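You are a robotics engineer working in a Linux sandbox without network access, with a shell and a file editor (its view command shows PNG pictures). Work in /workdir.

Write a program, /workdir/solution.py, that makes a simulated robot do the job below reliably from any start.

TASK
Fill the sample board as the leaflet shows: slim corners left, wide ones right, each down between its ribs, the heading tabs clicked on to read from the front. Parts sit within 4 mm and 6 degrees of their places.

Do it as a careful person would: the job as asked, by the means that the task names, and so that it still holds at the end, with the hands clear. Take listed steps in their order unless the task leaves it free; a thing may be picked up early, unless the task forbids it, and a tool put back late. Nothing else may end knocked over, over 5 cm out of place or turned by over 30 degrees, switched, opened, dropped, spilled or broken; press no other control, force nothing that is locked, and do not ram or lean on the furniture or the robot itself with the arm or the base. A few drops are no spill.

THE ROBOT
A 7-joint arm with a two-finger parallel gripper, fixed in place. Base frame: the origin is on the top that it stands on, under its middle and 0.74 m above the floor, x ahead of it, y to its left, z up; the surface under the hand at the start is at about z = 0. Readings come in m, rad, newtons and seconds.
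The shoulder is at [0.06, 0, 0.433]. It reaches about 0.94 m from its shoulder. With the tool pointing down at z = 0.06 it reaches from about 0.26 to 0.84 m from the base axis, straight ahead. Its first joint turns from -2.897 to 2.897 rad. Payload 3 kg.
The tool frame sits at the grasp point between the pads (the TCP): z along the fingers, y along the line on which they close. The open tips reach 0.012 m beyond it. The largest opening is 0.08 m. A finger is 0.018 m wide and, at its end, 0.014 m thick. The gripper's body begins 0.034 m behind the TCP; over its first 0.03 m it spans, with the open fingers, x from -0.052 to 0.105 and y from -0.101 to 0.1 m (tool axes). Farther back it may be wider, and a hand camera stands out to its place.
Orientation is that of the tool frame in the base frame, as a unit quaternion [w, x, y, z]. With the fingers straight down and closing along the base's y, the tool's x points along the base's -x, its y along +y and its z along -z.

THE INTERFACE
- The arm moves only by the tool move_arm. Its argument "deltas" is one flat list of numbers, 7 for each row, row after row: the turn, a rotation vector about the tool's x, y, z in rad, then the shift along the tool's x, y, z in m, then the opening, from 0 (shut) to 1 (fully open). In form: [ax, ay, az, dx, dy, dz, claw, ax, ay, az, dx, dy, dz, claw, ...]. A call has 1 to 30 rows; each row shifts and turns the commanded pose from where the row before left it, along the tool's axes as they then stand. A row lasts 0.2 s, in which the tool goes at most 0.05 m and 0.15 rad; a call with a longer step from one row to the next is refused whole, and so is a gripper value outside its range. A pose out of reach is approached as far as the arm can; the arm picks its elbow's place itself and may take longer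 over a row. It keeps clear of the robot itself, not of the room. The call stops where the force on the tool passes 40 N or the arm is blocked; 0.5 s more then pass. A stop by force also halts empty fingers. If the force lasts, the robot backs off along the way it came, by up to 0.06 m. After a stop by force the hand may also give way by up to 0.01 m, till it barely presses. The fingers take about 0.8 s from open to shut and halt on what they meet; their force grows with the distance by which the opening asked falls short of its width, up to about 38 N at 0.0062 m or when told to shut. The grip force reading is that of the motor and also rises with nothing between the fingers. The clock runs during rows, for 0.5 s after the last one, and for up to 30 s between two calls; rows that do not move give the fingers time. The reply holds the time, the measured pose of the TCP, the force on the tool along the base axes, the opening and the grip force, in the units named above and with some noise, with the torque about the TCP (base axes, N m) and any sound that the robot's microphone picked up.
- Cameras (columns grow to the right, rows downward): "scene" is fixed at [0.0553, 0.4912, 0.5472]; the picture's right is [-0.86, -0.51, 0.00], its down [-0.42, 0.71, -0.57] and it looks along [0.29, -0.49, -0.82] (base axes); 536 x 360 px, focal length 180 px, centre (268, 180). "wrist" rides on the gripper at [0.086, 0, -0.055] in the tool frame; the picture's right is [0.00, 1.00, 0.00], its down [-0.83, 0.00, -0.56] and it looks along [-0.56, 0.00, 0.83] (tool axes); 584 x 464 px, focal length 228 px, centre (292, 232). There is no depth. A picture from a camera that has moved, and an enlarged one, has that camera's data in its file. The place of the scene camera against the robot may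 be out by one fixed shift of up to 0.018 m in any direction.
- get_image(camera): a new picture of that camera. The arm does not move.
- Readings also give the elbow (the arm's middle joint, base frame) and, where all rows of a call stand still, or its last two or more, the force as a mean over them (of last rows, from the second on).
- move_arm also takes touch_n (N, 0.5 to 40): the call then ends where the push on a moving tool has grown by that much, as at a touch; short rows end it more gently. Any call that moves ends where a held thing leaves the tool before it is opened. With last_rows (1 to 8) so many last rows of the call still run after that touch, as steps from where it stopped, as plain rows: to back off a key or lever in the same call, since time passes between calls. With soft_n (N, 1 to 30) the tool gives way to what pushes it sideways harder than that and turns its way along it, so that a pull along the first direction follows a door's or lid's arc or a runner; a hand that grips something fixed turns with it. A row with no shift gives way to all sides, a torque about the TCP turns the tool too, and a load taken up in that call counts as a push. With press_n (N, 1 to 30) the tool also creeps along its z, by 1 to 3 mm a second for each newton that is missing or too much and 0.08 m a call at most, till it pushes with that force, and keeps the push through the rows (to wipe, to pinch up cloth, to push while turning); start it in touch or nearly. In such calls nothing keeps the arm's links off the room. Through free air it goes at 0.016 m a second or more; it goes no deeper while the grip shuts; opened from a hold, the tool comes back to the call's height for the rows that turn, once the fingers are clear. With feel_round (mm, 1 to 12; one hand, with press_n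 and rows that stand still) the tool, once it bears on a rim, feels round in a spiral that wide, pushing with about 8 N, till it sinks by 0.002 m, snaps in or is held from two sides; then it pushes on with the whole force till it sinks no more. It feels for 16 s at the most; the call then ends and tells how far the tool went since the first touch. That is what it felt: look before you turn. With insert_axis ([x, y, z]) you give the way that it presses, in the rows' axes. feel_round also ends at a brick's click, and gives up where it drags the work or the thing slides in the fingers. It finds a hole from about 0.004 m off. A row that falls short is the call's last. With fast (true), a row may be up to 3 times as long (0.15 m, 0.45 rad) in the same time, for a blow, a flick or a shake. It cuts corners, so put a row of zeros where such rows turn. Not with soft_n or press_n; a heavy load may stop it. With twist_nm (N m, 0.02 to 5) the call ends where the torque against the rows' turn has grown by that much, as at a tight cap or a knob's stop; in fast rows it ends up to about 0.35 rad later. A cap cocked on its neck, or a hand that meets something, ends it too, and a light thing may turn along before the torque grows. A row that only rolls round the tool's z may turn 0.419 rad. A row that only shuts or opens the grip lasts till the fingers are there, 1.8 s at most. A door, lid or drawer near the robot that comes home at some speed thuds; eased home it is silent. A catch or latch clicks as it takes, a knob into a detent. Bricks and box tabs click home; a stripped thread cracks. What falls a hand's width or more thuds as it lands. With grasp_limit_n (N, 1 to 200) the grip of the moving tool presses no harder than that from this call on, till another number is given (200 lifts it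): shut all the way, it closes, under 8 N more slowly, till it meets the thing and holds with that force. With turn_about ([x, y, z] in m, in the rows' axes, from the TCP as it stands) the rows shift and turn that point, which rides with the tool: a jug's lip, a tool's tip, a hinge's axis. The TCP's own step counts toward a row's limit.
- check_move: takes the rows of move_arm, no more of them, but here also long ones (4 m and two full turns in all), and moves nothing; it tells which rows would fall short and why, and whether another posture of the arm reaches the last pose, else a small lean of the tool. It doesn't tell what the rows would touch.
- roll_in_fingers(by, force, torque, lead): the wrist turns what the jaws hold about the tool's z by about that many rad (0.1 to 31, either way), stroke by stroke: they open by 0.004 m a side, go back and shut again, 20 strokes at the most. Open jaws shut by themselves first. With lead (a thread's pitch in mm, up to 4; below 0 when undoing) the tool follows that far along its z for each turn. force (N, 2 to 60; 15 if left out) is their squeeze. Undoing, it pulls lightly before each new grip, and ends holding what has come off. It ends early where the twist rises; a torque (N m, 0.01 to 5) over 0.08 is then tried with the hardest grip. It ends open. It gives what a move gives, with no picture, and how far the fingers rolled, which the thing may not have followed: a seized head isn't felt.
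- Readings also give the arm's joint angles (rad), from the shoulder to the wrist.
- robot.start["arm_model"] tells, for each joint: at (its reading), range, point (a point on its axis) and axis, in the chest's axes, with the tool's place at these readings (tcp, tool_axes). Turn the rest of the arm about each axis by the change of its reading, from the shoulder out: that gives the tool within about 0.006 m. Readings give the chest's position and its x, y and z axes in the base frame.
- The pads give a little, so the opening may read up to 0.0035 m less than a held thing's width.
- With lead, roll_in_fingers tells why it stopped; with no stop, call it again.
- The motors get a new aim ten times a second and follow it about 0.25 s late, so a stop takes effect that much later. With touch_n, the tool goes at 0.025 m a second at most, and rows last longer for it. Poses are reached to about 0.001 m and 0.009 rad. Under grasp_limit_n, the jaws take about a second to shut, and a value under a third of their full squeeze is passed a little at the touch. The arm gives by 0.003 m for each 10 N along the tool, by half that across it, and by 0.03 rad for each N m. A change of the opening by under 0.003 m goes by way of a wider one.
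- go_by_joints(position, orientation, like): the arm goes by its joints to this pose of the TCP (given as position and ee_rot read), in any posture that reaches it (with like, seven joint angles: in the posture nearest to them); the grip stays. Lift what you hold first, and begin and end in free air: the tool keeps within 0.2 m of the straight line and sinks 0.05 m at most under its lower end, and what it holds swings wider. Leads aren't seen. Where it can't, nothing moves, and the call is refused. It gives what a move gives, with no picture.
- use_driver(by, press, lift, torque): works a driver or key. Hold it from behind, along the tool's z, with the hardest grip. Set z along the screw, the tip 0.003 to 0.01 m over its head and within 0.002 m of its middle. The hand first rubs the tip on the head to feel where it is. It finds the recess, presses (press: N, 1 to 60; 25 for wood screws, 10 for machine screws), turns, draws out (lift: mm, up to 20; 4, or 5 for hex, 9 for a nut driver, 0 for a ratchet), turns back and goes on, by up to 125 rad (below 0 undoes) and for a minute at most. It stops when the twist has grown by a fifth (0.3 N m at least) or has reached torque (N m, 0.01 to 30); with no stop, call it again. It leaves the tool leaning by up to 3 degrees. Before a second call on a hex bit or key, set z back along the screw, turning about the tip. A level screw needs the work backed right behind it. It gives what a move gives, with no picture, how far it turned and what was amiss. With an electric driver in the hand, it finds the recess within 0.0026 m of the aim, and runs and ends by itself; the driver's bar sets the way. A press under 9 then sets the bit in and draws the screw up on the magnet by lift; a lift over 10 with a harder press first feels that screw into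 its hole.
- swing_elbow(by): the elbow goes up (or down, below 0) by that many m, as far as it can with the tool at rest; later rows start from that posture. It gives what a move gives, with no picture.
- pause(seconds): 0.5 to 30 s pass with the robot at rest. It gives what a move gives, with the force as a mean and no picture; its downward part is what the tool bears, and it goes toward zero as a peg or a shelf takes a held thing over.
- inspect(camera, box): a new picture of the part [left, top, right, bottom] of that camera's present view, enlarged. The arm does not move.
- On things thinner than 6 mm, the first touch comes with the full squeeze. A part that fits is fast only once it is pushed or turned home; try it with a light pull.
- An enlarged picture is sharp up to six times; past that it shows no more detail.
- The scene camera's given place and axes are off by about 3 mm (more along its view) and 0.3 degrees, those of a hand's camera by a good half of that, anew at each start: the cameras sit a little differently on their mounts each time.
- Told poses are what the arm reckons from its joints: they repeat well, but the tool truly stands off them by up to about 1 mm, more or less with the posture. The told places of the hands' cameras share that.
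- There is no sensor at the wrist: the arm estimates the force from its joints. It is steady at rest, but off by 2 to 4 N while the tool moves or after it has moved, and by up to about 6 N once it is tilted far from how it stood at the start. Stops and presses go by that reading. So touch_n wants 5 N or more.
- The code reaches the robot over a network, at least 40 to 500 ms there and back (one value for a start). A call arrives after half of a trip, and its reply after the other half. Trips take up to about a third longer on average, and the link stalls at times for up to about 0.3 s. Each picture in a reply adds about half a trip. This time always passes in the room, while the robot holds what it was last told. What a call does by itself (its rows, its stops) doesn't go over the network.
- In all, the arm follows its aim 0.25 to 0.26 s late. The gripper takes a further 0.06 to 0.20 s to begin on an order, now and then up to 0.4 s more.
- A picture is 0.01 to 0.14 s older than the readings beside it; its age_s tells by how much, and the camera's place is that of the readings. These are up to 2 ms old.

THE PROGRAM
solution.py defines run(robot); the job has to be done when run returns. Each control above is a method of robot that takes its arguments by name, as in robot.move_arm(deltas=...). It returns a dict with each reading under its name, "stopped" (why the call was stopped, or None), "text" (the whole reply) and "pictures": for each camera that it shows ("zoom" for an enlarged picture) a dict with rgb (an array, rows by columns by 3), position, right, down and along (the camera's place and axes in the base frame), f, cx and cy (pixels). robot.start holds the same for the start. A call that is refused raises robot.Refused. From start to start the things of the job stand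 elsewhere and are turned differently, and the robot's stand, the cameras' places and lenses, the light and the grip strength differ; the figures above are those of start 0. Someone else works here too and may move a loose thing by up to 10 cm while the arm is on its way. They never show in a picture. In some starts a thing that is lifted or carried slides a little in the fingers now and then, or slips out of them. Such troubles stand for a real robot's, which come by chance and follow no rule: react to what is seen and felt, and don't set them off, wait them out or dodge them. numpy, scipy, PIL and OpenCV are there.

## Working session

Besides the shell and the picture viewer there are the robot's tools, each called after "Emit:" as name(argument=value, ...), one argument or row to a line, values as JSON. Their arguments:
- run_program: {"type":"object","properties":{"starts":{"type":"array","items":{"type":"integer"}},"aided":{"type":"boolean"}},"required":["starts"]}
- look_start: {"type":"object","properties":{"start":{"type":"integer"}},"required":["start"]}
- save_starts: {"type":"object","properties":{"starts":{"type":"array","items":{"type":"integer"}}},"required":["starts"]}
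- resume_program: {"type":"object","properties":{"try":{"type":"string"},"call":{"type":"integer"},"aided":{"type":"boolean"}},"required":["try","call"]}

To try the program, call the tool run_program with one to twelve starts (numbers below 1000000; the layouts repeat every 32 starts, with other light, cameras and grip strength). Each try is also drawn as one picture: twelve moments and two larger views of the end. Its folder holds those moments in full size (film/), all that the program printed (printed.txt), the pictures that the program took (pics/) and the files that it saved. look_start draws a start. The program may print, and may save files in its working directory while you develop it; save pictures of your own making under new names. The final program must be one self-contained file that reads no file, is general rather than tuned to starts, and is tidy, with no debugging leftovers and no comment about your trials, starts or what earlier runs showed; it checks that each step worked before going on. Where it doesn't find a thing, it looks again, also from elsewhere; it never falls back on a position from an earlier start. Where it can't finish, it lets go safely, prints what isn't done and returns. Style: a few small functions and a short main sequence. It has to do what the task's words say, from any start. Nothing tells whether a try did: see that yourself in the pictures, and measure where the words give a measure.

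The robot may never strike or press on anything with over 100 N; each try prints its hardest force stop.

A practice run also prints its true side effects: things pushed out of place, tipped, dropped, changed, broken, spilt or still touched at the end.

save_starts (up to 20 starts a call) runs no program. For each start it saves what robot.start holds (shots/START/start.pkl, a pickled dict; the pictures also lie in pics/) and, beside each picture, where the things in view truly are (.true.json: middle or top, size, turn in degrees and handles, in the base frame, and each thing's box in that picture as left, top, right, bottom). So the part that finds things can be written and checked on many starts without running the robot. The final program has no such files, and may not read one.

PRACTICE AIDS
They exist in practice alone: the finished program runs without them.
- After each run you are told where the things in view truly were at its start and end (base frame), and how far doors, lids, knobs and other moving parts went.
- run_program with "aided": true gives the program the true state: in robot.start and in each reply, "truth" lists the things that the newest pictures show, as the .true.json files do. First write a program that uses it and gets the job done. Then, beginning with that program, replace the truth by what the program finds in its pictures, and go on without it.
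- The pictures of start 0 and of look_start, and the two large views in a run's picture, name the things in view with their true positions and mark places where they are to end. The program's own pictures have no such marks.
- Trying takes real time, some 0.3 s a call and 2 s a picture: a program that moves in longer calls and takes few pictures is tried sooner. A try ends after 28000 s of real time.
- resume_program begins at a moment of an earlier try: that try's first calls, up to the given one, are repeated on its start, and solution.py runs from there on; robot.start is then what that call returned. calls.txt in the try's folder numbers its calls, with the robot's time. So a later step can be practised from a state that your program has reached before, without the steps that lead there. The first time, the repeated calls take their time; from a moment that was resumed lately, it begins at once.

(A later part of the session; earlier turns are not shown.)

View /workdir/v/a.png

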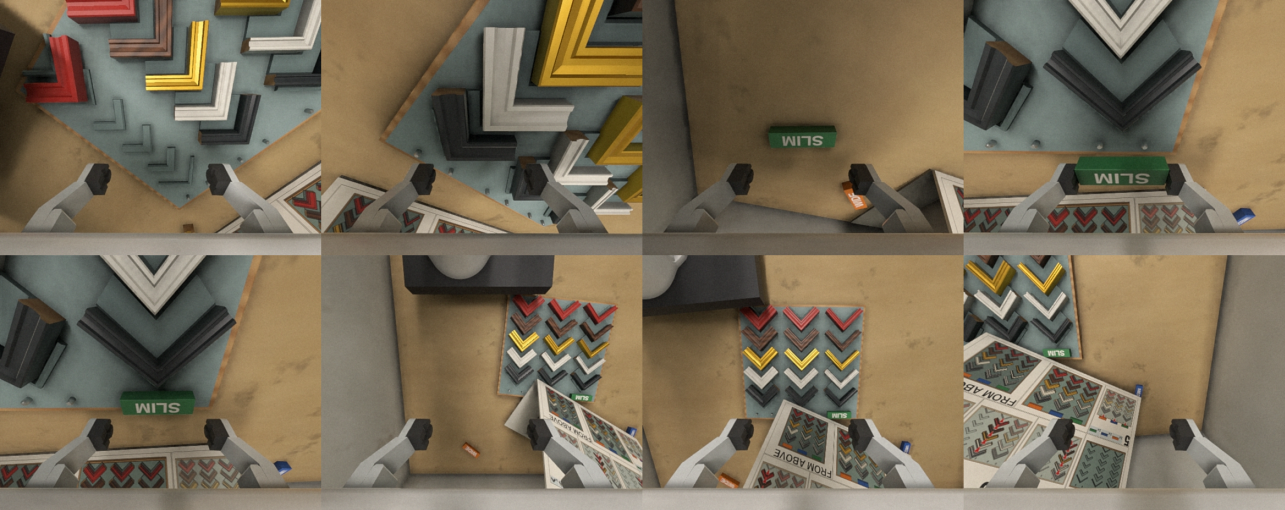

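View /workdir/runs/021_start22/film.png

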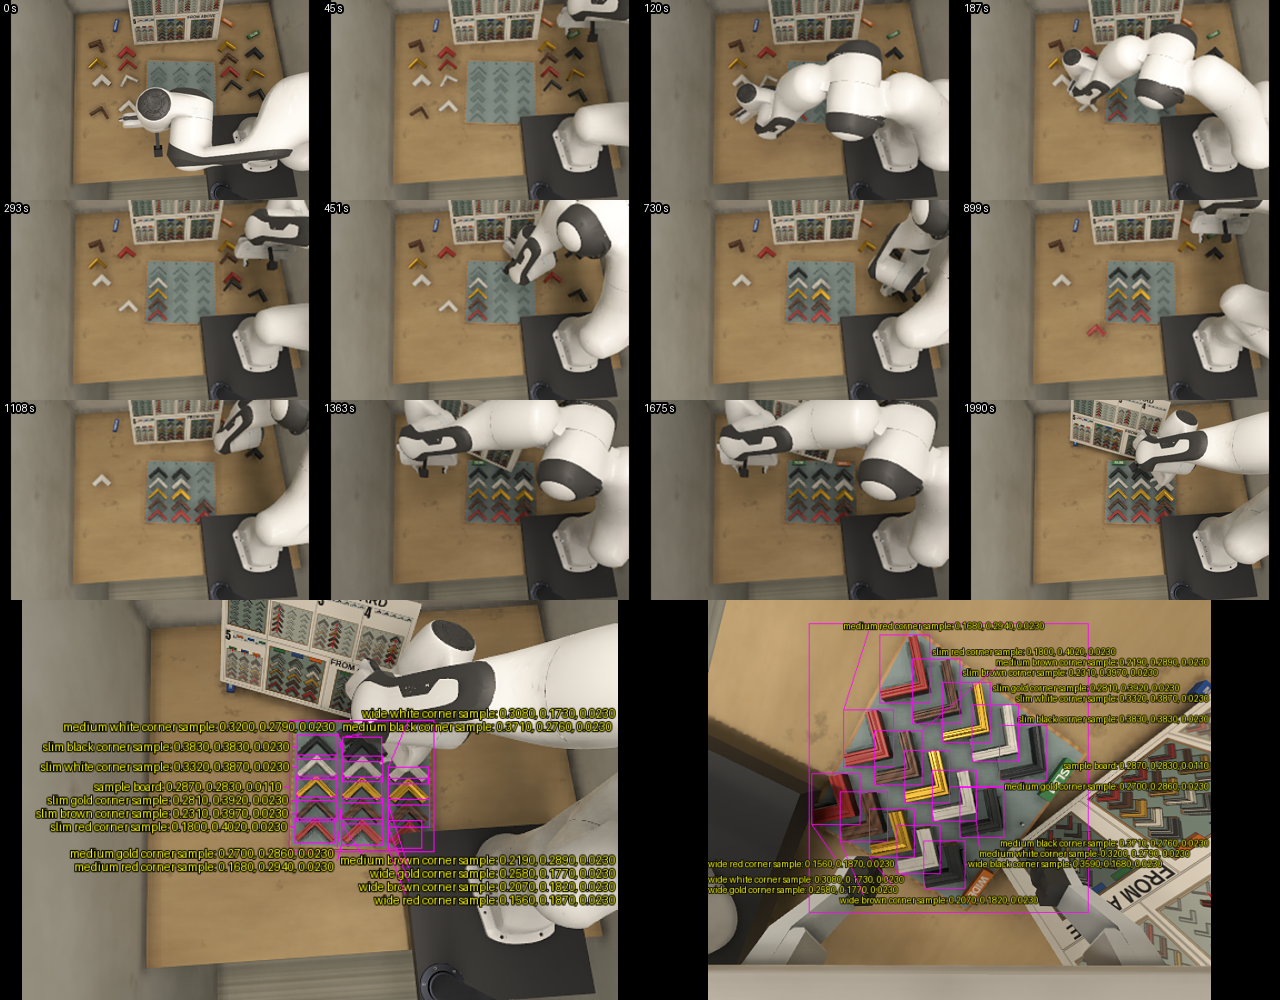

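```bash
cd /workdir && wc -l p*.py dbg.py && cat build.sh && cat p1_model.py
```

```text
  158 p1_model.py
  349 p2_see.py
  309 p3_plan.py
  319 p4_act.py
   78 dbg.py
 1213 total
#!/bin/bash
cd /workdir
if [ "$1" = final ]; then cat p[0-9]_*.py > solution.py; else cat p[0-9]_*.py dbg.py $1 > solution.py; fi
python -c "import ast;ast.parse(open('solution.py').read())" && wc -l solution.py
"""Fills the corner sample board. The hand camera finds the board, the room and the pieces;
each piece is then picked, checked in the hand, put in its place and checked again."""
from copy import copy
from dataclasses import dataclass, replace
from functools import cache
from itertools import islice, product

import cv2
import numpy as np
from scipy.optimize import least_squares, linear_sum_assignment
from scipy.spatial.transform import Rotation

# Lengths are in m. A pose is (x, y, z, yaw, pitch, roll). The board's frame has x to the back and y to the left.
FELT_HALF, FELT_Z, RIM, RIB = np.array([0.1525, 0.162]), 0.014, 0.006, 0.005
COLUMNS = (("slim", 0.012, 0.108, "green"), ("medium", 0.017, 0.0, "blue"), ("wide", 0.022, -0.108, "orange"))
ROWS = (("red", -0.0894), ("brown", -0.0387), ("gold", 0.012), ("white", 0.0627), ("black", 0.1134))
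LEG, THICKNESS, TAB_LENGTH, TAB_WIDTH, TAB_HEIGHT, PEG_ROW = 0.066, 0.017, 0.068, 0.020, 0.013, 0.1402
LETTERING = {"SLIM": (0.041, 0.013), "MEDIUM": (0.051, 0.010), "WIDE": (0.047, 0.0135)}
LEAFLET_HEIGHT, LEAFLET_DEPTH = 0.265, 0.193

# Where the hand looks from, in the board's frame.
BOARD_VIEWS = ((0.05, 0, 0.28, 0, 0.45, 0), (0.03, 0, 0.24, -1.0, 0.4, 0), (0.02, -0.08, 0.11, -0.8, 0.25, 0),
               (0.02, 0.08, 0.11, 0.8, 0.25, 0), (0, 0, 0.24, 1.5, 0.4, 0))
TABLE_VIEWS = ((-0.02, 0.28, 0.26, 0, 0.5, 0), (0.17, 0.28, 0.28, 0, 0.25, 0),
               (0.17, -0.28, 0.28, 0, 0.25, 0), (0, -0.28, 0.26, 0, 0.5, 0))

SHOULDER = np.array([0.06, 0.0, 0.433])
UPPER_ARM, FOREARM, ELBOW_OFFSET, WRIST_OFFSET, HAND_LENGTH = 0.316, 0.384, 0.0825, 0.088, 0.207
JOINT_RANGE = np.array([(-2.8, 2.8), (-1.7, 1.7), (-2.8, 2.8), (0.4, 2.92), (-2.8, 2.8), (-0.5, 3.0), (-3.61, 2.04)])
FLIP = np.diag([-1.0, 1.0, -1.0, 1.0])  # from the hand's frame (z up the fingers, camera at -x) to the tool's
PLATE = ((-0.15, 0.146), (-0.13, 0.217), (0.07, 0.10))
HAND = (((-0.022, 0.022), (-0.104, 0.104), (0.034, 0.105)),   # body
        ((-0.112, 0.055), (-0.018, 0.018), (0.045, 0.085)),   # camera and bracket
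        ((-0.045, 0.045), (-0.045, 0.045), (0.105, 0.290)),   # flange
        ((-0.070, 0.0), (-0.070, 0.0), (0.110, 0.155)))       # handle

TAB_COLOURS = [column[3] for column in COLUMNS]

# Each colour is a line from sheen to shade: log red/green, log blue/green, log brightness against the ground.
SHADES = {"table": ((0.15, -0.29, 0.3), (0.15, -0.29, -0.9)),
          "felt": ((-0.12, 0.01, 0.3), (-0.14, 0.0, -0.8)),
          "black": ((-0.03, 0.02, -0.2), (-0.03, 0.01, -1.8)),
          "white": ((0.0, -0.02, 0.9), (0.0, -0.02, 0.1)),
          "gold": ((0.03, -0.5, 0.5), (0.25, -1.2, -0.5)),
          "brown": ((0.14, -0.06, -0.1), (0.38, -0.3, -1.0)),
          "red": ((0.43, 0.0, 0.1), (1.2, -0.1, -0.8)),
          "green": ((-0.3, -0.15, 0.0), (-0.9, -0.4, -0.8)),
          "blue": ((-0.25, 0.3, 0.0), (-0.7, 0.7, -0.8)),
          "orange": ((0.38, -0.33, 0.2), (0.7, -1.0, -0.7))}


@dataclass(eq=False)
class Piece:
    """A corner (origin at its outer apex, legs along x and y) or a tab (origin in its middle, x along its text)."""
    name: str
    colour: str
    width: float
    outline: np.ndarray  # a row for each side, anticlockwise: start x, start y, height, whether it is painted
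    slot: np.ndarray     # its place in the board's frame
    text: str = ""
    goal: np.ndarray = None
    pose: np.ndarray = None
    lie: str = "up"      # or "over", or "standing": then the pose is the middle of the lower leg, x along it
    seated: bool = False  # it was felt to go home and is seen there


def slab(half_x, half_y, height):
    return np.array([(u * half_x, v * half_y, height, 1) for u, v in ((-1, -1), (1, -1), (1, 1), (-1, 1))])


def list_pieces():
    """The pieces in the leaflet's order; a column is filled from the front, which leaves room for the fingers."""
    corners, tabs = [], []
    block = slab(TAB_LENGTH / 2, TAB_WIDTH / 2, TAB_HEIGHT)
    for size, w, y, tab_colour in COLUMNS:
        vee = np.array([(0, 0, 0.0166, 1), (LEG, 0, 0.015, 0), (LEG, w, 0.015, 1),
                        (w, w, 0.015, 1), (w, LEG, 0.015, 0), (0, LEG, 0.0166, 1)])
        corners += [Piece(f"{size} {colour} corner", colour, w, vee, at(x, y, FELT_Z, 0.75 * np.pi)) for colour, x in ROWS]
        tabs.append(Piece(f"{size} tab", tab_colour, TAB_WIDTH, block, at(PEG_ROW, y, FELT_Z, -np.pi / 2), size.upper()))
    return corners + tabs


# ---------------------------------------------------------------- geometry

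def at(x=0.0, y=0.0, z=0.0, yaw=0.0, pitch=0.0, roll=0.0):
    return np.array([x, y, z, yaw, pitch, roll], float)


def frame(pose):
    """The 4 x 4 matrix of a pose, or of each of many."""
    pose = np.asarray(pose, float)
    matrix = np.zeros(pose.shape[:-1] + (4, 4))
    matrix[..., :3, :3] = Rotation.from_euler("ZYX", pose[..., 3:]).as_matrix()
    matrix[..., :3, 3], matrix[..., 3, 3] = pose[..., :3], 1
    return matrix


def carry(matrix, points):
    return points @ np.swapaxes(matrix[..., :3, :3], -1, -2) + matrix[..., None, :3, 3]


def local(pose, points):
    return carry(np.linalg.inv(frame(pose)), points)


def pose_of(matrix):
    return np.r_[matrix[:3, 3], Rotation.from_matrix(matrix[:3, :3]).as_euler("ZYX")]


def compose(outer, inner):
    """A pose that is given in the frame of another, in the base frame."""
    return pose_of(frame(outer) @ frame(inner))


def wrap(angle):
    return (angle + np.pi) % (2 * np.pi) - np.pi


def dot(a, b):
    return (a * b).sum(-1, keepdims=True)


def angle(a, b, axis):
    """The turn about an axis from one direction to another."""
    return np.arctan2(dot(np.cross(a, b), axis), dot(a, b))


def bearing(point):
    return np.arctan2(point[1] - SHOULDER[1], point[0] - SHOULDER[0])


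def up(pose, height):
    return pose + at(z=height)


def top_of(piece, pose):
    return carry(frame(pose), piece.outline[:, :3])


def apart(piece, pose, other):
    """How far a piece moves sideways, at the most, from one pose to another."""
    return np.linalg.norm((top_of(piece, pose) - top_of(piece, other))[:, :2], axis=1).max()


def lattice(box, step):
    """Points that fill a box, which is given by its range along each axis."""
    axes = [np.linspace(low, high, int(np.ceil((high - low) / step)) + 1) for low, high in box]
    return np.stack(np.meshgrid(*axes, indexing="ij"), -1).reshape(-1, len(box))


def fingers(opening):
    """Boxes round the tips and the shanks of both fingers."""
    gap = opening / 2
    return [box for s in (1, -1) for box in (
        ((-0.009, 0.009), sorted((s * gap, s * (gap + 0.014))), (-0.012, 0.007)),
        ((-0.011, 0.011), sorted((s * (gap + 0.003), s * (gap + 0.028))), (0.012, 0.04)))]
```

```bash
cd /workdir && cat p2_see.py
```

```text
# ---------------------------------------------------------------- seeing

FLAT, FREE = at(0.001, 0.001, 0, 0.02), at(0.001, 0.001, 0.001, 0.02, 0.025, 0.025)  # the steps of a fit


def tints(rgb):
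    log = np.log(cv2.GaussianBlur(np.float32(rgb), (0, 0), 0.7) + 6)
    return np.dstack([log[..., 0] - log[..., 1], log[..., 2] - log[..., 1], log.mean(-1)])


def shade_gaps(tint, brightness_weight):
    """For each colour, how unlike it each pixel is."""
    weight = np.float32([1, 1, brightness_weight])
    gaps = []
    for start, end in np.float32(list(SHADES.values())) * weight:
        offset, line = tint * weight - start, end - start
        share = np.clip(offset @ line / (line @ line + 1e-9), 0, 1)
        gaps.append(np.square(offset - share[..., None] * line).sum(-1))
    return np.array(gaps)


def fill_patches(mask, trim):
    """A mask with its holes and bites filled in, and without specks and lines less than trim pixels across."""
    cv2.drawContours(mask, cv2.findContours(mask, cv2.RETR_EXTERNAL, cv2.CHAIN_APPROX_SIMPLE)[0], -1, 1, cv2.FILLED)
    mask = cv2.morphologyEx(mask, cv2.MORPH_OPEN, cv2.getStructuringElement(cv2.MORPH_ELLIPSE, (trim, trim)))
    for patch in cv2.findContours(mask, cv2.RETR_EXTERNAL, cv2.CHAIN_APPROX_SIMPLE)[0]:
        if cv2.contourArea(patch) > 0.55 * cv2.contourArea(cv2.convexHull(patch)):
            cv2.fillConvexPoly(mask, cv2.convexHull(patch), 1)
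    return mask


class View:
    """A picture of the hand camera, sorted into colours, with what the hand hides left out."""

    def __init__(self, picture, hand, opening, grey, mount):
        self.told = np.eye(4)
        self.told[:3] = np.transpose([picture[key] for key in ("right", "down", "along", "position")])
        self.focal, self.centre = picture["f"], np.array([picture["cx"], picture["cy"]]) - 0.5
        self.remount(mount)
        self.tint = tints(picture["rgb"]) - grey
        self.clear = np.ones(self.tint.shape[:2], np.float32)
        for box in fingers(opening) + [((-0.022, 0.022), (-0.104, 0.104), (0.036, 0.06))]:
            self.hide(carry(hand, lattice(box, 1)))
        ground = self.clear * (shade_gaps(self.tint, 0).argmin(0) < 2)
        light, weight = (cv2.GaussianBlur(image, (0, 0), 20) for image in (ground * self.tint[..., 2], ground))
        self.tint[..., 2] -= light / (weight + 1e-6)
        gaps = shade_gaps(self.tint, 0.2)
        self.label, self.label_but_tabs = gaps.argmin(0), gaps[:-len(TAB_COLOURS)].argmin(0)

    def remount(self, mount):
        """Corrects the camera's told place by a shift and a turn in its own axes."""
        error = np.eye(4)
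        error[:3, :3], error[:3, 3] = Rotation.from_rotvec(mount[3:]).as_matrix(), mount[:3]
        self.camera = self.told @ error
        self.eye = self.camera[:3, 3]

    def pixels(self, points):
        seen = (points - self.eye) @ self.camera[:3, :3]
        return self.centre + self.focal * seen[..., :2] / np.maximum(seen[..., 2:], 0.01)

    def on_plane(self, pixels, z):
        rays = np.c_[(pixels - self.centre) / self.focal, np.ones(len(pixels))] @ self.camera[:3, :3].T
        return self.eye + rays * (z - self.eye[2]) / rays[:, 2:]

    def hide(self, points):
        hull = cv2.convexHull(np.int32(self.pixels(points).round()))
        cv2.fillConvexPoly(self.clear, hull, 0)
        cv2.polylines(self.clear, [hull], True, 0, 5)

    def without(self, corners):
        """The same view with these corners left out."""
        view = copy(self)
        view.clear = self.clear.copy()
        for corner in corners:
            leg = lattice(((0, LEG), (0, corner.width), (0, THICKNESS)), 1)
            view.hide(carry(frame(corner.pose), leg))
            view.hide(carry(frame(corner.pose), leg[:, [1, 0, 2]]))
        return view

    def paint(self, colour):
        mask = np.uint8((self.label if colour in TAB_COLOURS else self.label_but_tabs) == list(SHADES).index(colour))
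        if colour in ("black", "blue", "green"):  # the wood's tint bleeds a pixel deep into these
            mask = cv2.dilate(mask, cv2.getStructuringElement(cv2.MORPH_CROSS, (3, 3)))
        if colour in TAB_COLOURS:
            mask = fill_patches(mask, int(0.003 * self.focal / self.eye[2]) * 2 + 1)
        return cv2.GaussianBlur(np.float32(mask), (0, 0), 0.8)

    def steepness(self, points):
        """How well points are seen, from 1 (from straight above) down to 0 (from the side)."""
        return 1 / (1 + 16 * (np.square(self.eye - points)[..., :2].sum(-1) / np.square(self.eye[2] - points[..., 2])) ** 2)

    def read(self, image, points):
        """The values of an image at points (rows by columns by 3) of the room; 0 outside the picture."""
        return cv2.remap(image, np.float32(self.pixels(points)), None, cv2.INTER_LINEAR)


def floor_grid(pose, half, step):
    """A square of level points round a pose, in rows along its x and columns along its y."""
    points = carry(frame(pose), lattice(((-half, half), (-half, half), (0, 0)), step))
    side = round(len(points) ** 0.5)
    return points.reshape(side, side, 3)


def largest_patch(mask, trim):
    """The largest connected part of a mask that is at least trim cells across."""
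    mask = cv2.morphologyEx(np.uint8(mask), cv2.MORPH_OPEN, np.ones((trim, trim), np.uint8))
    count, labels, stats, _ = cv2.connectedComponentsWithStats(mask)
    return labels == (1 + stats[1:, cv2.CC_STAT_AREA].argmax() if count > 1 else -1)


def spot_board(view):
    """The rough pose of the board, or None unless all its felt is in view."""
    grid = floor_grid(at(*view.eye[:2], FELT_Z), 0.6, 0.003)
    felt = grid[largest_patch(view.read(view.paint("felt") * view.clear, grid) > 0.5, 5)]
    if len(felt) < 4:
        return None
    centre, size, degrees = cv2.minAreaRect(np.float32(felt[:, :2]))
    if np.abs(np.sort(size) - 2 * FELT_HALF).max() > 0.02:
        return None
    yaw = np.radians(degrees) + (size[0] > size[1]) * np.pi / 2
    return at(*centre, yaw=wrap(yaw + np.pi * (np.cos(yaw - bearing(centre)) < 0)))


def follow_board(view, board):
    """The rough pose of a board that was seen before, though pieces now cut its felt up."""
    felt = Piece("board", "felt", 0, slab(*FELT_HALF, 0), board)
    pose, _ = refit(felt, view, up(board, FELT_Z), at(0.1, 0.1, 0, 0.3), at(0.002, 0.002, 0, 0.01))
    return up(pose, -FELT_Z)


def felt_border(view):
    """The places in the picture, finer than a pixel, where felt or grey turns into wood."""
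    warmth = view.tint[..., 0] - view.tint[..., 1] - 0.17
    clear = cv2.erode(view.clear, np.ones((21, 21)))
    found = []
    for du, dv in ((1, 0), (0, 1)):
        here, there = warmth[:-1, :-1], np.roll(warmth, (-dv, -du), (0, 1))[:-1, :-1]
        v, u = np.nonzero((here * there < 0) & (clear[:-1, :-1] > 0))
        share = here[v, u] / (here[v, u] - there[v, u])
        found.append(np.c_[u + share * du, v + share * dv])
    return np.concatenate(found)


def calibrate(views, board):
    """Fits the camera's mount and the board's pose to the felt's border. Also gives the misfit, in pixels."""
    def misfit(x, view, pixels):
        view.remount(x[:6])
        points = view.on_plane(pixels, FELT_Z)
        outside = (np.abs(local(at(x[6], x[7], yaw=x[8]), points)[:, :2]) - FELT_HALF).max(1)
        return outside * view.focal / np.linalg.norm(points - view.eye, axis=1) - 100 * x[9]

    def misfits(x, edges):
        return np.concatenate([misfit(x, view, pixels) for view, pixels in edges] + [x[:6] / 0.01])

    x = np.r_[np.zeros(6), board[[0, 1, 3]], 0]
    borders = [(view, felt_border(view)) for view in views]
    for reach in (12, 4, 1.5):
        edges = [(view, pixels[np.abs(misfit(x, view, pixels)) < reach]) for view, pixels in borders]
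        x = least_squares(misfits, x, args=(edges,), loss="cauchy", f_scale=reach / 5, x_scale=0.001).x
    return x[:6], at(x[6], x[7], yaw=x[8]), np.median(np.abs(misfits(x, edges)))


class Room:
    """The table between its walls and the leaflet on it, as a map of heights."""
    CELL, HALF = 0.001, 0.9

    def __init__(self, views, board):
        self.board = board
        grid = floor_grid(board, 0.8, 0.004)
        wood = np.max([view.read(view.paint("table") * view.clear, grid) for view in views], 0) > 0.6
        wood |= (np.abs(local(board, grid)[..., :2]) < FELT_HALF + 2 * RIM).all(-1)
        wood = largest_patch(wood, 3)
        table = grid[wood]
        self.axes = min((at(yaw=board[3] + turn) for turn in np.arange(-0.3, 0.3, 0.005)),
                        key=lambda axes: np.ptp(local(axes, table)[:, 1]))
        x, y, _ = local(self.axes, table).T
        self.back, self.right, self.left = x.max(), y.min(), y.max()
        x, y, _ = np.moveaxis(local(self.axes, grid), -1, 0)
        behind = (local(board, grid)[..., 0] > 0) & (x < self.back) & (y > self.right) & (y < self.left)
        leaflet = largest_patch(behind & ~wood, 9)
        self.foot, self.sides = x[leaflet].min(), (y[leaflet].min(), y[leaflet].max())
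        self.wedge = carry(frame(self.axes), np.array([(self.foot + u, v, z) for v in self.sides for u, z in (
            (0, 0), (LEAFLET_DEPTH, 0), (LEAFLET_DEPTH, LEAFLET_HEIGHT))]))
        self.bare = self.draw_heights()

    def draw_heights(self):
        grid = floor_grid(at(), self.HALF, self.CELL)
        x, y, _ = np.moveaxis(local(self.axes, grid), -1, 0)
        gap = 0.007
        heights = np.clip((x + gap - self.foot) / LEAFLET_DEPTH * LEAFLET_HEIGHT, 0, LEAFLET_HEIGHT + gap)
        heights *= (y > self.sides[0] - gap) & (y < self.sides[1] + gap)
        heights[(x > self.back - gap) | (y < self.right + gap) | (y > self.left - gap)] = 2
        heights[(np.abs(local(self.board, grid)[..., :2]) < FELT_HALF + RIM + 0.005).all(-1)] = FELT_Z
        return np.float32(heights)

    def blank(self, view):
        """Leaves the walls, the leaflet and the robot's plate out of a view."""
        pixels = np.argwhere(np.ones_like(view.clear))[:, ::-1]
        view.clear *= (self.under(view.on_plane(pixels, 0)) < 0.02).reshape(view.clear.shape)
        view.hide(self.wedge)
        view.hide(lattice(PLATE, 1))

    def cells(self, points):
        last = len(self.bare) - 1
        return np.int32(np.clip((points[..., :2] + self.HALF) / self.CELL + 0.5, 0, last))

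    def under(self, points, heights=None):
        cells = self.cells(points)
        return (self.bare if heights is None else heights)[cells[..., 0], cells[..., 1]]


def likeness(piece, matrices, sights, reach):
    """For each placing of a piece, from 0 to 1: how well its paint fills its outline and ends there."""
    start, end = piece.outline[:, :2], np.roll(piece.outline[:, :2], -1, 0)
    lengths = np.linalg.norm(end - start, axis=1)
    counts = np.int32(np.ceil(lengths / 0.009))
    side, share = np.repeat(np.arange(len(counts)), counts), np.concatenate([(np.arange(n) + 0.5) / n for n in counts])
    along, (height, painted) = (end - start)[side], piece.outline[side, 2:].T
    tops = carry(matrices, np.c_[start[side] + share[:, None] * along, height])
    normals = np.c_[along[:, 1], -along[:, 0], 0 * side] / lengths[side, None] @ np.swapaxes(matrices[:, :3, :3], 1, 2)
    total, weight, best_seen = 0, 1e-9, 0
    for view, paint in sights:
        slant = (view.eye - tops) / (view.eye - tops)[..., 2:]
        facing = (slant * normals).sum(-1)
        flank = (facing > 0) * painted
        edges = tops - (flank * height)[..., None] * matrices[:, None, :3, 2]
        seen = view.read(view.clear, edges - reach * normals) * view.read(view.clear, edges + reach * normals)
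        # A flank that is seen at a grazing angle mirrors the ground, so its foot is a poor witness.
        trust = seen * np.where(flank * (facing < 0.5), 0.3, 1) * view.steepness(tops)
        contrast = sum(view.read(paint, edges - k * reach * normals) - view.read(paint, edges + k * reach * normals)
                       for k in (0.5, 1)) / 2
        filled = (seen * view.read(paint, tops - 0.006 * normals)).sum(1) / (seen.sum(1) + 1e-9)
        total, weight = total + (trust * contrast).sum(1) * filled, weight + trust.sum(1)
        best_seen = np.maximum(best_seen, seen.mean(1))
    return total / weight * np.minimum(best_seen / 0.6, 1)


def fit(piece, sights, start, steps, place=frame):
    """Climbs from a start to the pose whose placing best explains the pictures; gives it with its likeness."""
    moves = np.array([move for move in product(*[(0, -step, step) if step else (0,) for step in steps])
                      if np.count_nonzero(move) <= 3])
    for scale in (4, 4, 2, 2, 2, 1, 1, 1, 0.5, 0.5, 0.25, 0.25):
        trials = start + scale * moves
        start = trials[likeness(piece, place(trials), sights, max(0.0015 * scale, 0.002)).argmax()]
    return start, likeness(piece, place(start[None]), sights, 0.003)[0]


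def fit_resting(piece, sights, start):
    """Fits a piece as lying flat on the table or the board, unless it fits clearly better as propped up."""
    flat, flat_score = fit(piece, sights, start, up(FLAT, 0.001 * (start[2] > 0)))
    free, free_score = fit(piece, sights, flat, FREE)
    raised = np.abs(top_of(piece, free) - top_of(piece, flat))[:, 2].max() > 0.006
    return free if raised and free_score > flat_score + 0.08 else flat


def read_tab(tab, pose, views):
    """Turns a tab's pose the way its lettering runs; also tells how well that could be read."""
    word = cv2.putText(np.zeros((120, 800), np.uint8), tab.text, (20, 100), cv2.FONT_HERSHEY_SIMPLEX, 3, 255, 12)
    x, y, w, h = cv2.boundingRect(word)
    size = [round(length / 0.0005) for length in LETTERING[tab.text]]
    word = cv2.GaussianBlur(cv2.resize(np.float32(word[y:y + h, x:x + w]), size, interpolation=cv2.INTER_AREA), (0, 0), 1.2)
    face = floor_grid(compose(pose, at(z=TAB_HEIGHT, yaw=-np.pi / 2)), 0.03, 0.0005)[41:-41]
    match = np.zeros(2)
    for view in views:
        patch = view.read(view.tint, face)[..., 2]
        match += view.read(view.clear, face).mean() * np.array(
            [cv2.matchTemplate(np.float32(turned), word, cv2.TM_CCOEFF_NORMED).max() for turned in (patch, patch[::-1, ::-1])])
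    return compose(pose, at(yaw=np.pi * match.argmax())), match.max()


def shows_moulding(corner, view):
    """Whether a dark line runs along one of a corner's legs; its back has none."""
    face = floor_grid(compose(corner.pose, at(LEG / 2, LEG / 2, 0.016)), LEG / 2, 0.0005)
    light, width = view.read(view.tint, face)[..., 2], round(corner.width / 0.0005)
    across = np.median(np.array([light, light.T])[:, width:-8, 3:width - 2], 1)
    banks = np.minimum(np.maximum.accumulate(across, 1), np.maximum.accumulate(across[:, ::-1], 1)[:, ::-1])
    return (banks - across).max() > 0.05


def likely_poses(piece, sights, room, heights):
    """Rough poses, best first and each in another spot, at which a piece of this colour may lie."""
    grid = floor_grid(room.board, 0.7, 0.005)
    grid[..., 2] = room.under(grid, heights)
    votes = sum(view.steepness(grid) * view.read((paint - 0.4) * view.clear, grid + (0, 0, 0.015)) for view, paint in sights)
    seeds = grid[(votes > 0.01) & (room.under(grid) < 0.02)]
    poses = np.array([at(*seed, yaw) for seed in seeds for yaw in np.arange(0, 2 * np.pi, 0.2)]).reshape(-1, 6)
    if len(poses):
        middle = piece.outline[::len(piece.outline) // 2, :3].mean(0) * (1, 1, 0)
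        poses[:, :3] = carry(frame(poses), -middle[None])[:, 0]
        scores = np.concatenate([likeness(piece, frame(some), sights, 0.007) for some in np.array_split(poses, len(poses) // 5000 + 1)])
        while scores.max() > 0.15:
            best = poses[scores.argmax()]
            scores[np.linalg.norm(poses[:, :2] - best[:2], axis=1) < 0.03] = 0
            yield best


def is_seen_home(piece, views):
    pose, score = fit(piece, [(view, view.paint(piece.colour)) for view in views], piece.goal, FLAT)
    return score > 0.3 and apart(piece, pose, piece.goal) < 0.004


def search(loose, known, views, room):
    """Finds loose pieces of one colour anywhere on the table or the board."""
    colour, poses = loose[0].colour, []
    sights = [(view, view.paint(colour)) for view in views]
    rest = [(view.without([piece for piece in known if piece.colour == colour]), paint) for view, paint in sights]
    for rough in islice(likely_poses(loose[len(loose) // 2], rest, room, height_map(room, known)), len(loose) + 2):
        near = [sight for sight in sights if sight[0].read(sight[0].clear, top_of(loose[0], rough)[None]).any()]
        poses.append([fit_resting(piece, near, rough) for piece in loose])
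    if poses:
        scores = np.array([likeness(piece, frame(spots), rest, 0.003) for piece, spots in zip(loose, np.swapaxes(poses, 0, 1))])
        for number, spot in zip(*linear_sum_assignment(-scores)):
            piece, pose = loose[number], poses[spot][number]
            if scores[number, spot] > 0.35:
                piece.pose = read_tab(piece, pose, views)[0] if piece.text else pose


def search_standing(corner, known, views, room):
    """Finds a corner that stands on its side, by its lower leg."""
    leg = replace(corner, outline=slab((LEG - corner.width) / 2, THICKNESS / 2, corner.width))
    search([leg], known, views, room)
    if leg.pose is not None:
        corner.pose, corner.lie = leg.pose * (1, 1, 1, 1, 0, 0), "standing"


def find_pieces(pieces, views, room):
    """Finds the loose pieces; the pose of one that isn't seen is None. One with nothing under it lies flat."""
    seated, loose = [piece for piece in pieces if piece.seated], [piece for piece in pieces if not piece.seated]
    for piece in pieces:
        piece.pose, piece.lie = piece.goal if piece.seated else None, "up"
    for colour in dict.fromkeys(piece.colour for piece in loose):
        search([piece for piece in loose if piece.colour == colour], seated, views, room)
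    for piece in loose:
        if piece.pose is not None and piece.pose[2] != 0:
            props = room.under(carry(frame(piece.pose), rim_points(piece)), height_map(room, pieces, piece))
            if not ((props > 0.01) & (props < 0.06)).any():
                sights = [(view, view.paint(piece.colour)) for view in views]
                piece.pose, _ = fit(piece, sights, piece.pose * (1, 1, 0, 1, 0, 0), FLAT)
        elif piece.pose is None and not piece.text:
            search_standing(piece, [other for other in pieces if other.pose is not None], views, room)


def refit(piece, view, start, spread, steps, place=frame):
    """Fits a piece in one view, beginning anywhere within spread of start."""
    sights = [(view, view.paint(piece.colour))]
    scale = np.where(steps, steps, 1)
    trials = start + scale * lattice([(-r, r) for r in spread / scale], 5)
    return fit(piece, sights, trials[likeness(piece, place(trials), sights, 0.006).argmax()], steps, place)
```

```bash
cd /workdir && cat p3_plan.py
```

```text
# ---------------------------------------------------------------- planning

@dataclass(eq=False)
class Grasp:
    pose: np.ndarray  # of the hand in the piece's frame, before the fingers shut
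    held: np.ndarray  # the same, once they have drawn the piece into line
    laid: np.ndarray  # the same, as the piece is set down
    width: float
    opening: float
    lengthwise: bool  # only such a grasp leaves room to put the piece in its place


@cache
def list_grasps(piece):
    """The ways to hold a piece, best first: by its length, across it, and for tight spots askew or off centre."""
    w, quarter = piece.width, np.pi / 2
    if piece.text:
        lengthwise = [(0, 0, yaw) for yaw in (quarter, -quarter)]
        across = [(x, 0, yaw) for x in (0, 0.022, -0.022) for yaw in (0, np.pi)]
    else:
        lengthwise = [spot for v, turn in ((w / 2, 0), (w / 2, np.pi), (0.004, 0))
                      for spot in ((LEG / 2, v, turn - quarter), (v, LEG / 2, turn + np.pi))]
        across = [spot for u, turn in product((w + 0.014, w + 0.024, 0.057), (np.pi, 0))
                  for spot in ((u, w / 2, turn), (w / 2, u, turn + quarter))]
    kinds = [(lengthwise, TAB_LENGTH if piece.text else LEG, 0, 0)]
    kinds += [(across, w, skew, shift) for shift in (0, 0.016, -0.016) for skew in (0, 0.25, -0.25, 0.5, -0.5, 0.7, -0.7)]
    grasps = []
    for spots, width, skew, shift in kinds:
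        opening = min(width / np.cos(skew) + 0.018 * abs(np.tan(skew)) + 2 * abs(shift) + 0.013, 0.08)
        tips = RIB + 0.001 if spots is lengthwise and not piece.text else 0.003
        for pitch, (x, y, yaw) in product((0, 0.3, 0.55, -0.25, 0.7, 0.8), spots):
            ahead, height = 0.006 * np.sin(pitch), tips + tip_drop(pitch)
            pose = compose(at(x, y, 0, yaw + skew), at(ahead, shift, height, 0, pitch))
            held = compose(at(x, y, 0, yaw), at(ahead, 0, height, 0, pitch))
            grasps.append(Grasp(pose, held, held, width, opening, spots is lengthwise))
    return grasps


@cache
def turning_grasp(piece):
    """The hold with which a tab is rolled onto its next side, or a corner is stood up to be tipped over."""
    w, quarter = piece.width, np.pi / 2
    if piece.text:
        held = at(0, -0.003, 0.018, quarter, -0.4)
        return Grasp(held, held, at(0, 0.01, 0.0185, quarter, 0.85), TAB_LENGTH, 0.08, True)
    held = at(0.0608, w / 2, 0.018, 0, 0.8)
    return Grasp(held, held, at(LEG - 0.001, w / 2, 0.061, 0, -0.77), w, w + 0.013, False)


def stood_up(corner, pose):
    """The pose of a corner that was stood up from this one; its face then looks along -y."""
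    return compose(pose, at(LEG + THICKNESS / 2, (LEG + corner.width) / 2, 0, np.pi / 2))


def tip_drop(pitch):
    """How far the lowest edge of a fingertip lies under the grasp point."""
    return 0.012 * np.cos(pitch) + 0.009 * abs(np.sin(pitch))


def hover(pose, piece_pose):
    """A hand's pose, raised till the piece clears the others."""
    return up(pose, max(0.042 - piece_pose[2], 0.025))


def radius(pose):
    return np.hypot(*(pose[:2] - SHOULDER[:2]))


def outward(pose, distance):
    return pose + distance * at(np.cos(bearing(pose)), np.sin(bearing(pose)))


def twist(pose):
    """The hand's turn against the arm, 0 in the middle of the last joint's range."""
    return wrap(pose[3] - bearing(pose) - np.pi / 4)


@np.errstate(invalid="ignore")
def solve_arm(poses):
    """For each pose and each of many angles of the last joint: all joint angles, and balls round elbow and wrist."""
    x, y, z, tcp = np.moveaxis(frame(poses)[:, None, :3], -1, 0)
    q7 = np.arange(*JOINT_RANGE[6], 0.025)[:, None] + np.zeros_like(tcp[..., :1])
    out = np.cos(q7) * x + np.sin(q7) * y
    wrist, axis6 = tcp + HAND_LENGTH * z - WRIST_OFFSET * out, np.cross(z, out)
    span = np.sqrt(dot(wrist - SHOULDER, wrist - SHOULDER))
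    line, upper, fore = (wrist - SHOULDER) / span, np.hypot(UPPER_ARM, ELBOW_OFFSET), np.hypot(FOREARM, ELBOW_OFFSET)
    spread = np.arccos((fore ** 2 + span ** 2 - upper ** 2) / (2 * fore * span)) + np.arctan(ELBOW_OFFSET / FOREARM)
    q6 = np.arctan2(dot(line, out), -dot(line, z)) - np.arccos(np.cos(spread) / np.hypot(dot(line, out), dot(line, z)))
    axis5 = np.sin(q6) * out - np.cos(q6) * z
    axis4 = np.cross(line, axis5) / np.sin(spread)
    elbow = wrist - FOREARM * axis5 + ELBOW_OFFSET * np.cross(axis4, axis5)
    axis3 = (UPPER_ARM * (elbow - SHOULDER) - ELBOW_OFFSET * np.cross(axis4, elbow - SHOULDER)) / upper ** 2
    axis1 = np.array([0.0, 0.0, 1.0])
    axis2 = np.cross(axis1, axis3) * np.sign(dot(axis3[..., :2], line[..., :2]))
    axis2 /= np.sqrt(dot(axis2, axis2))
    joints = np.concatenate([angle((0, 1, 0), axis2, axis1), angle(axis1, axis3, axis2), angle(axis2, axis4, axis3),
                             angle(axis3, axis5, axis4), angle(axis4, axis6, axis5), q6, q7], -1)
    return joints, np.stack([elbow - 0.06 * axis4, elbow + 0.06 * axis4, wrist, wrist + 0.075 * axis6], -2)


def postures(room, poses):
    """The least twisted joint angles for each pose that keep the arm off itself and the walls; None if there are none."""
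    joints, balls = solve_arm(poses)
    fits = ((joints >= JOINT_RANGE[:, 0]) & (joints <= JOINT_RANGE[:, 1])).all(-1) & (np.abs(joints[..., 4]) < 1.7)
    fits &= np.linalg.norm(balls[..., -1, :2] - SHOULDER[:2], axis=-1) > 0.132
    if room:
        skin = balls[fits][:, :, None] + 0.085 * carry(frame(room.axes), np.array([(1, 0, -0.6), (0, 1, -0.6), (0, -1, -0.6)]))
        fits[fits] = (skin[..., 2] > room.under(skin)).all((1, 2))
    strain = np.where(fits, joints[..., 2] ** 2 + 0.3 * joints[..., 4] ** 2, np.inf)
    return joints[np.arange(len(joints)), strain.argmin(1)] if fits.any(1).all() else None


def in_the_open(room, pose):
    """The nearest pose that is well clear of the robot's base, the walls and the leaflet."""
    pose = outward(pose, max(0.35 - radius(pose), 0))
    if room:
        x, y, _ = local(room.axes, pose[None, :3])[0]
        pose[:2] = compose(room.axes, at(min(x, room.foot - 0.1), np.clip(y, room.right + 0.16, room.left - 0.16)))[:2]
    return pose


def route(room, start, end):
    """A way that leads out into the open, swings round the robot's base there, and leads in again."""
    first, last = in_the_open(room, start), in_the_open(room, end)
    ends = np.array([(bearing(p), p[2], np.clip(twist(q) + bearing(q) - bearing(p), -2.7, 2.7), *p[4:])
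                     for p, q in ((first, start), (last, end))])
    count = int(max(*np.abs(ends[1] - ends[0]) / (0.45, 0.3, 0.8, 0.5, 0.5), abs(radius(last) - radius(first)) / 0.09)) + 2
    return [in_the_open(room, at(SHOULDER[0] + radius(chord) * np.cos(a), radius(chord) * np.sin(a), z, a + turn + np.pi / 4, *lean))
            for chord, (a, z, turn, *lean) in zip(np.linspace(first, last, count), np.linspace(*ends, count))] + [end]


def refine(poses, step, turn):
    """The same way in steps of at most this length and turn."""
    way = [poses[0]]
    for pose in poses[1:]:
        change = pose - way[-1]
        change[3] = wrap(change[3])
        count = int(max(np.linalg.norm(change[:3]) / step, np.linalg.norm(change[3:]) / turn)) + 1
        way += list(way[-1] + np.outer(np.arange(1, count + 1) / count, change))
    return np.array(way)


def rim_points(piece):
    """Points along the lower and the upper edge of a piece."""
    ring = np.linspace(piece.outline[:, :2], np.roll(piece.outline[:, :2], -1, 0), 9).reshape(-1, 2)
    return np.r_[np.c_[ring, np.full(len(ring), 0.002)], np.c_[ring, np.full(len(ring), THICKNESS)]]


def height_map(room, pieces, without=None):
    heights = room.bare.copy()
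    for piece in sorted((p for p in pieces if p.pose is not None and p is not without), key=lambda p: p.pose[2]):
        corners = top_of(piece, piece.pose)
        cells, top = room.cells(corners)[:, ::-1].copy(), corners[:, 2].max() + 0.002
        cv2.fillPoly(heights, [cells], top)
        cv2.polylines(heights, [cells], True, top, 4)
    return heights


@cache
def hand_points(opening):
    return np.concatenate([lattice(box, 0.02) for box in HAND] + [lattice(box, 0.006) for box in fingers(opening)])


def is_free(room, heights, points):
    """Whether points lie above the heights and clear of the robot's plate and foot."""
    low, high = np.transpose(PLATE)
    in_plate = ((points > low - 0.005) & (points < high + 0.005)).all(-1)
    in_foot = (np.linalg.norm(points[..., :2] - SHOULDER[:2], axis=-1) < 0.1) & (points[..., 2] > low[2])
    return not (in_plate | in_foot | (points[..., 2] < room.under(points, heights))).any()


def is_clear(room, heights, poses, opening, load=np.zeros((0, 3))):
    """Whether the arm, the hand and a load (points in the hand's frame) can go along these poses."""
    points = np.r_[hand_points(opening), load]
    if not is_free(room, heights, carry(frame(poses[-1]), points)):
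        return False
    way = refine(poses, 0.02, 0.2)
    joints = postures(room, way) if is_free(room, heights, carry(frame(way), points)) else None
    return joints is not None and np.abs(np.diff(joints[:, 3:], axis=0)).max() < 0.7


def behind(piece, back):
    return compose(piece.goal, at(-back * 0.5 ** 0.5, -back * 0.5 ** 0.5, RIB))


def is_slidable(piece):
    """Whether the rib behind its slot is broad enough to lay it on."""
    return not piece.text and piece.colour != ROWS[-1][0]


def can_be_pushed_home(piece):
    """Whether a piece lies level at its place or, for a corner, on the rib straight behind it."""
    x, y, z = local(piece.goal, piece.pose[None, :3])[0]
    in_line = is_slidable(piece) and -0.066 < x + y < 0 and abs(x - y) < 0.01 and abs(wrap(piece.pose[3] - piece.goal[3])) < 0.15
    return z < 0.012 and (in_line or apart(piece, piece.pose, piece.goal) < 0.007)


class Planner:
    """Finds the next move for one piece."""

    def __init__(self, room, pieces, piece, start, barred):
        self.room, self.piece, self.start, self.barred, self.rim = room, piece, start, barred, rim_points(piece)
        self.heights, self.others = height_map(room, pieces), height_map(room, pieces, piece)
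        self.can_take = cache(self.can_take)

    def is_barred(self, hand):
        return any(np.abs(frame(hand) - frame(other))[:3].dot((0.1, 0.1, 0.1, 1)).max() < 0.012 for other in self.barred)

    def way(self, start, pose, grip):
        hand = compose(pose, grip)
        return route(self.room, start, hover(hand, pose)) + [hand]

    def can_take(self, grasp):
        way = self.way(self.start, self.piece.pose, grasp.pose)
        load = local(grasp.held, self.rim if self.piece.pose[2] == 0 else self.rim[:0])
        return (is_clear(self.room, self.heights, way, grasp.opening) and not self.is_barred(way[-1])
                and is_clear(self.room, self.others, way[-3:], grasp.width, load))

    def can_hold(self, grasp, pose, grip):
        way = self.way(self.start, pose, grip)
        return (is_clear(self.room, self.others, way[-3:], grasp.opening, local(grasp.held, self.rim))
                and not self.is_barred(way[-1]))

    def can_carry(self, grasp, pose, target):
        lifted = hover(compose(pose, grasp.pose), pose)
        return self.can_hold(grasp, target, grasp.laid) and is_clear(
            self.room, self.others, [lifted] + self.way(lifted, target, grasp.laid), grasp.width, local(grasp.held, self.rim))

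    def can_bring(self, grasp, target):
        return self.can_take(grasp) and self.can_carry(grasp, self.piece.pose, target)

    def can_turn(self, pose):
        grasp = turning_grasp(self.piece)
        return (is_clear(self.room, self.others, self.way(self.start, pose, grasp.pose), grasp.opening)
                and self.can_carry(grasp, pose, pose) and (self.piece.text or self.topple(stood_up(self.piece, pose), (1,))))

    def free_spots(self, turns):
        """Poses on the bare table with room all round the piece, in easy reach, the nearest first."""
        places = lattice(((0.1, 0.6), (-0.6, 0.6)), 0.025)
        gaps = np.linalg.norm(places - self.piece.pose[:2], axis=1)
        room_needed = (self.rim[:, None] + lattice(((-0.012, 0.012), (-0.012, 0.012), (0, 0)), 0.012)).reshape(-1, 3)
        for place, turn in product(places[np.argsort(gaps)][np.sort(gaps) > 0.04], turns):
            spot = at(*place, 0, self.piece.goal[3] + turn)
            if 0.28 < radius(spot) < 0.52 and is_free(self.room, self.others, carry(frame(spot), room_needed)):
                yield spot

    def endings(self):
        """The grasps with which a piece may be laid in its place, and then those for the rib behind it."""
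        piece = self.piece
        targets = [piece.goal] + [behind(piece, back) for back in (0.012, 0.02, 0.027, 0.034, 0.041) if is_slidable(piece)]
        return [(grasp, target) for target in targets for grasp in list_grasps(piece) if grasp.lengthwise]

    def stage(self, suits, turns=(0,)):
        """A grasp and a spot on the table that suits the move after it."""
        grasps = list(islice(filter(self.can_take, list_grasps(self.piece)), 4))
        spots = filter(suits, self.free_spots(turns)) if grasps else ()
        return next(((grasp, spot) for spot in spots for grasp in grasps if self.can_bring(grasp, spot)), None)

    def lift(self):
        """A grasp and a target: the piece's place, else the rib behind it, else a spot to take it from anew."""
        on_table = self.piece.pose[2] == 0  # only there is its height sure
        for grasp, target in self.endings():
            if on_table and self.can_bring(grasp, target):
                return grasp, target
        seconds = list(islice((grasp for grasp, target in self.endings() if self.can_hold(grasp, target, grasp.laid)), 3))
        if not seconds:
            return None if on_table else self.stage(lambda spot: True)
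        return self.stage(lambda spot: any(self.can_hold(grasp, spot, grasp.held) for grasp in seconds))

    def turn(self):
        """The grasp that turns an upset piece where it lies, else a move to a spot where that can be done."""
        grasp = turning_grasp(self.piece)
        if self.can_take(grasp) and self.can_turn(self.piece.pose):
            return grasp, self.piece.pose
        return self.stage(self.can_turn, np.arange(0, 2 * np.pi, np.pi / 4))

    def stroke(self, target, sides):
        """Where a fingertip on the piece's top begins and ends to wipe it to a target; side 0 is with the fingers shut."""
        piece = self.piece
        spots = [(x, 0, TAB_HEIGHT) for x in (0, 0.024, -0.024)] if piece.text else [(0.01, 0.01, THICKNESS)]
        turns = sorted(np.arange(-np.pi, np.pi, np.pi / 24), key=abs)
        for side, spot, pitch, turn in product(sides, spots, (0.3, 0.55, 0, 0.45, 0.8), turns):
            edge, opening = at(-0.009 * np.sign(pitch), 0.052 * side, 0.012), 0.08 * abs(side)
            tip = compose(at(*spot, turn - piece.slot[3], pitch), edge)
            first, last = compose(piece.pose * (1, 1, 1, 1, 0, 0), tip), compose(target, tip)
            if (is_clear(self.room, self.others, [last, first], opening) and not self.is_barred(first) and is_clear(
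                    self.room, self.others, route(self.room, self.start, up(first, 0.03)), opening)):
                return first, last, opening
        return None

    def drag(self):
        """A stroke that draws a piece on the table towards the open, if it could be put in its place from there."""
        pose = self.piece.pose
        if pose[2] == 0 and any(self.can_hold(grasp, target, grasp.laid) for grasp, target in self.endings()):
            x, y = (in_the_open(self.room, pose) - pose)[:2]
            for heading in np.arctan2(y, x) + np.array([0, 0.4, -0.4, 0.8, -0.8]):
                target = pose + 0.08 * at(np.cos(heading), np.sin(heading))
                if is_free(self.room, self.others, carry(frame(np.linspace(pose, target, 9)), self.rim)):
                    return self.stroke(target, (0, 1, -1))
        return None

    def topple(self, pose, sides):
        """The way of the fingers, one at each end of a standing corner, that tips it over."""
        for side, yaw, pitch in product(sides, (-np.pi / 2, np.pi / 2), (0, 0.3)):
            first, last = (compose(pose, at(0, side * y, 0.052, yaw, pitch)) for y in (-0.04, 0.03))
            way = [up(first, 0.04), first, last, up(last, 0.04)]
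            if is_clear(self.room, self.others, route(self.room, self.start, way[0]) + way[1:], 0.052):
                return way
        return None
```

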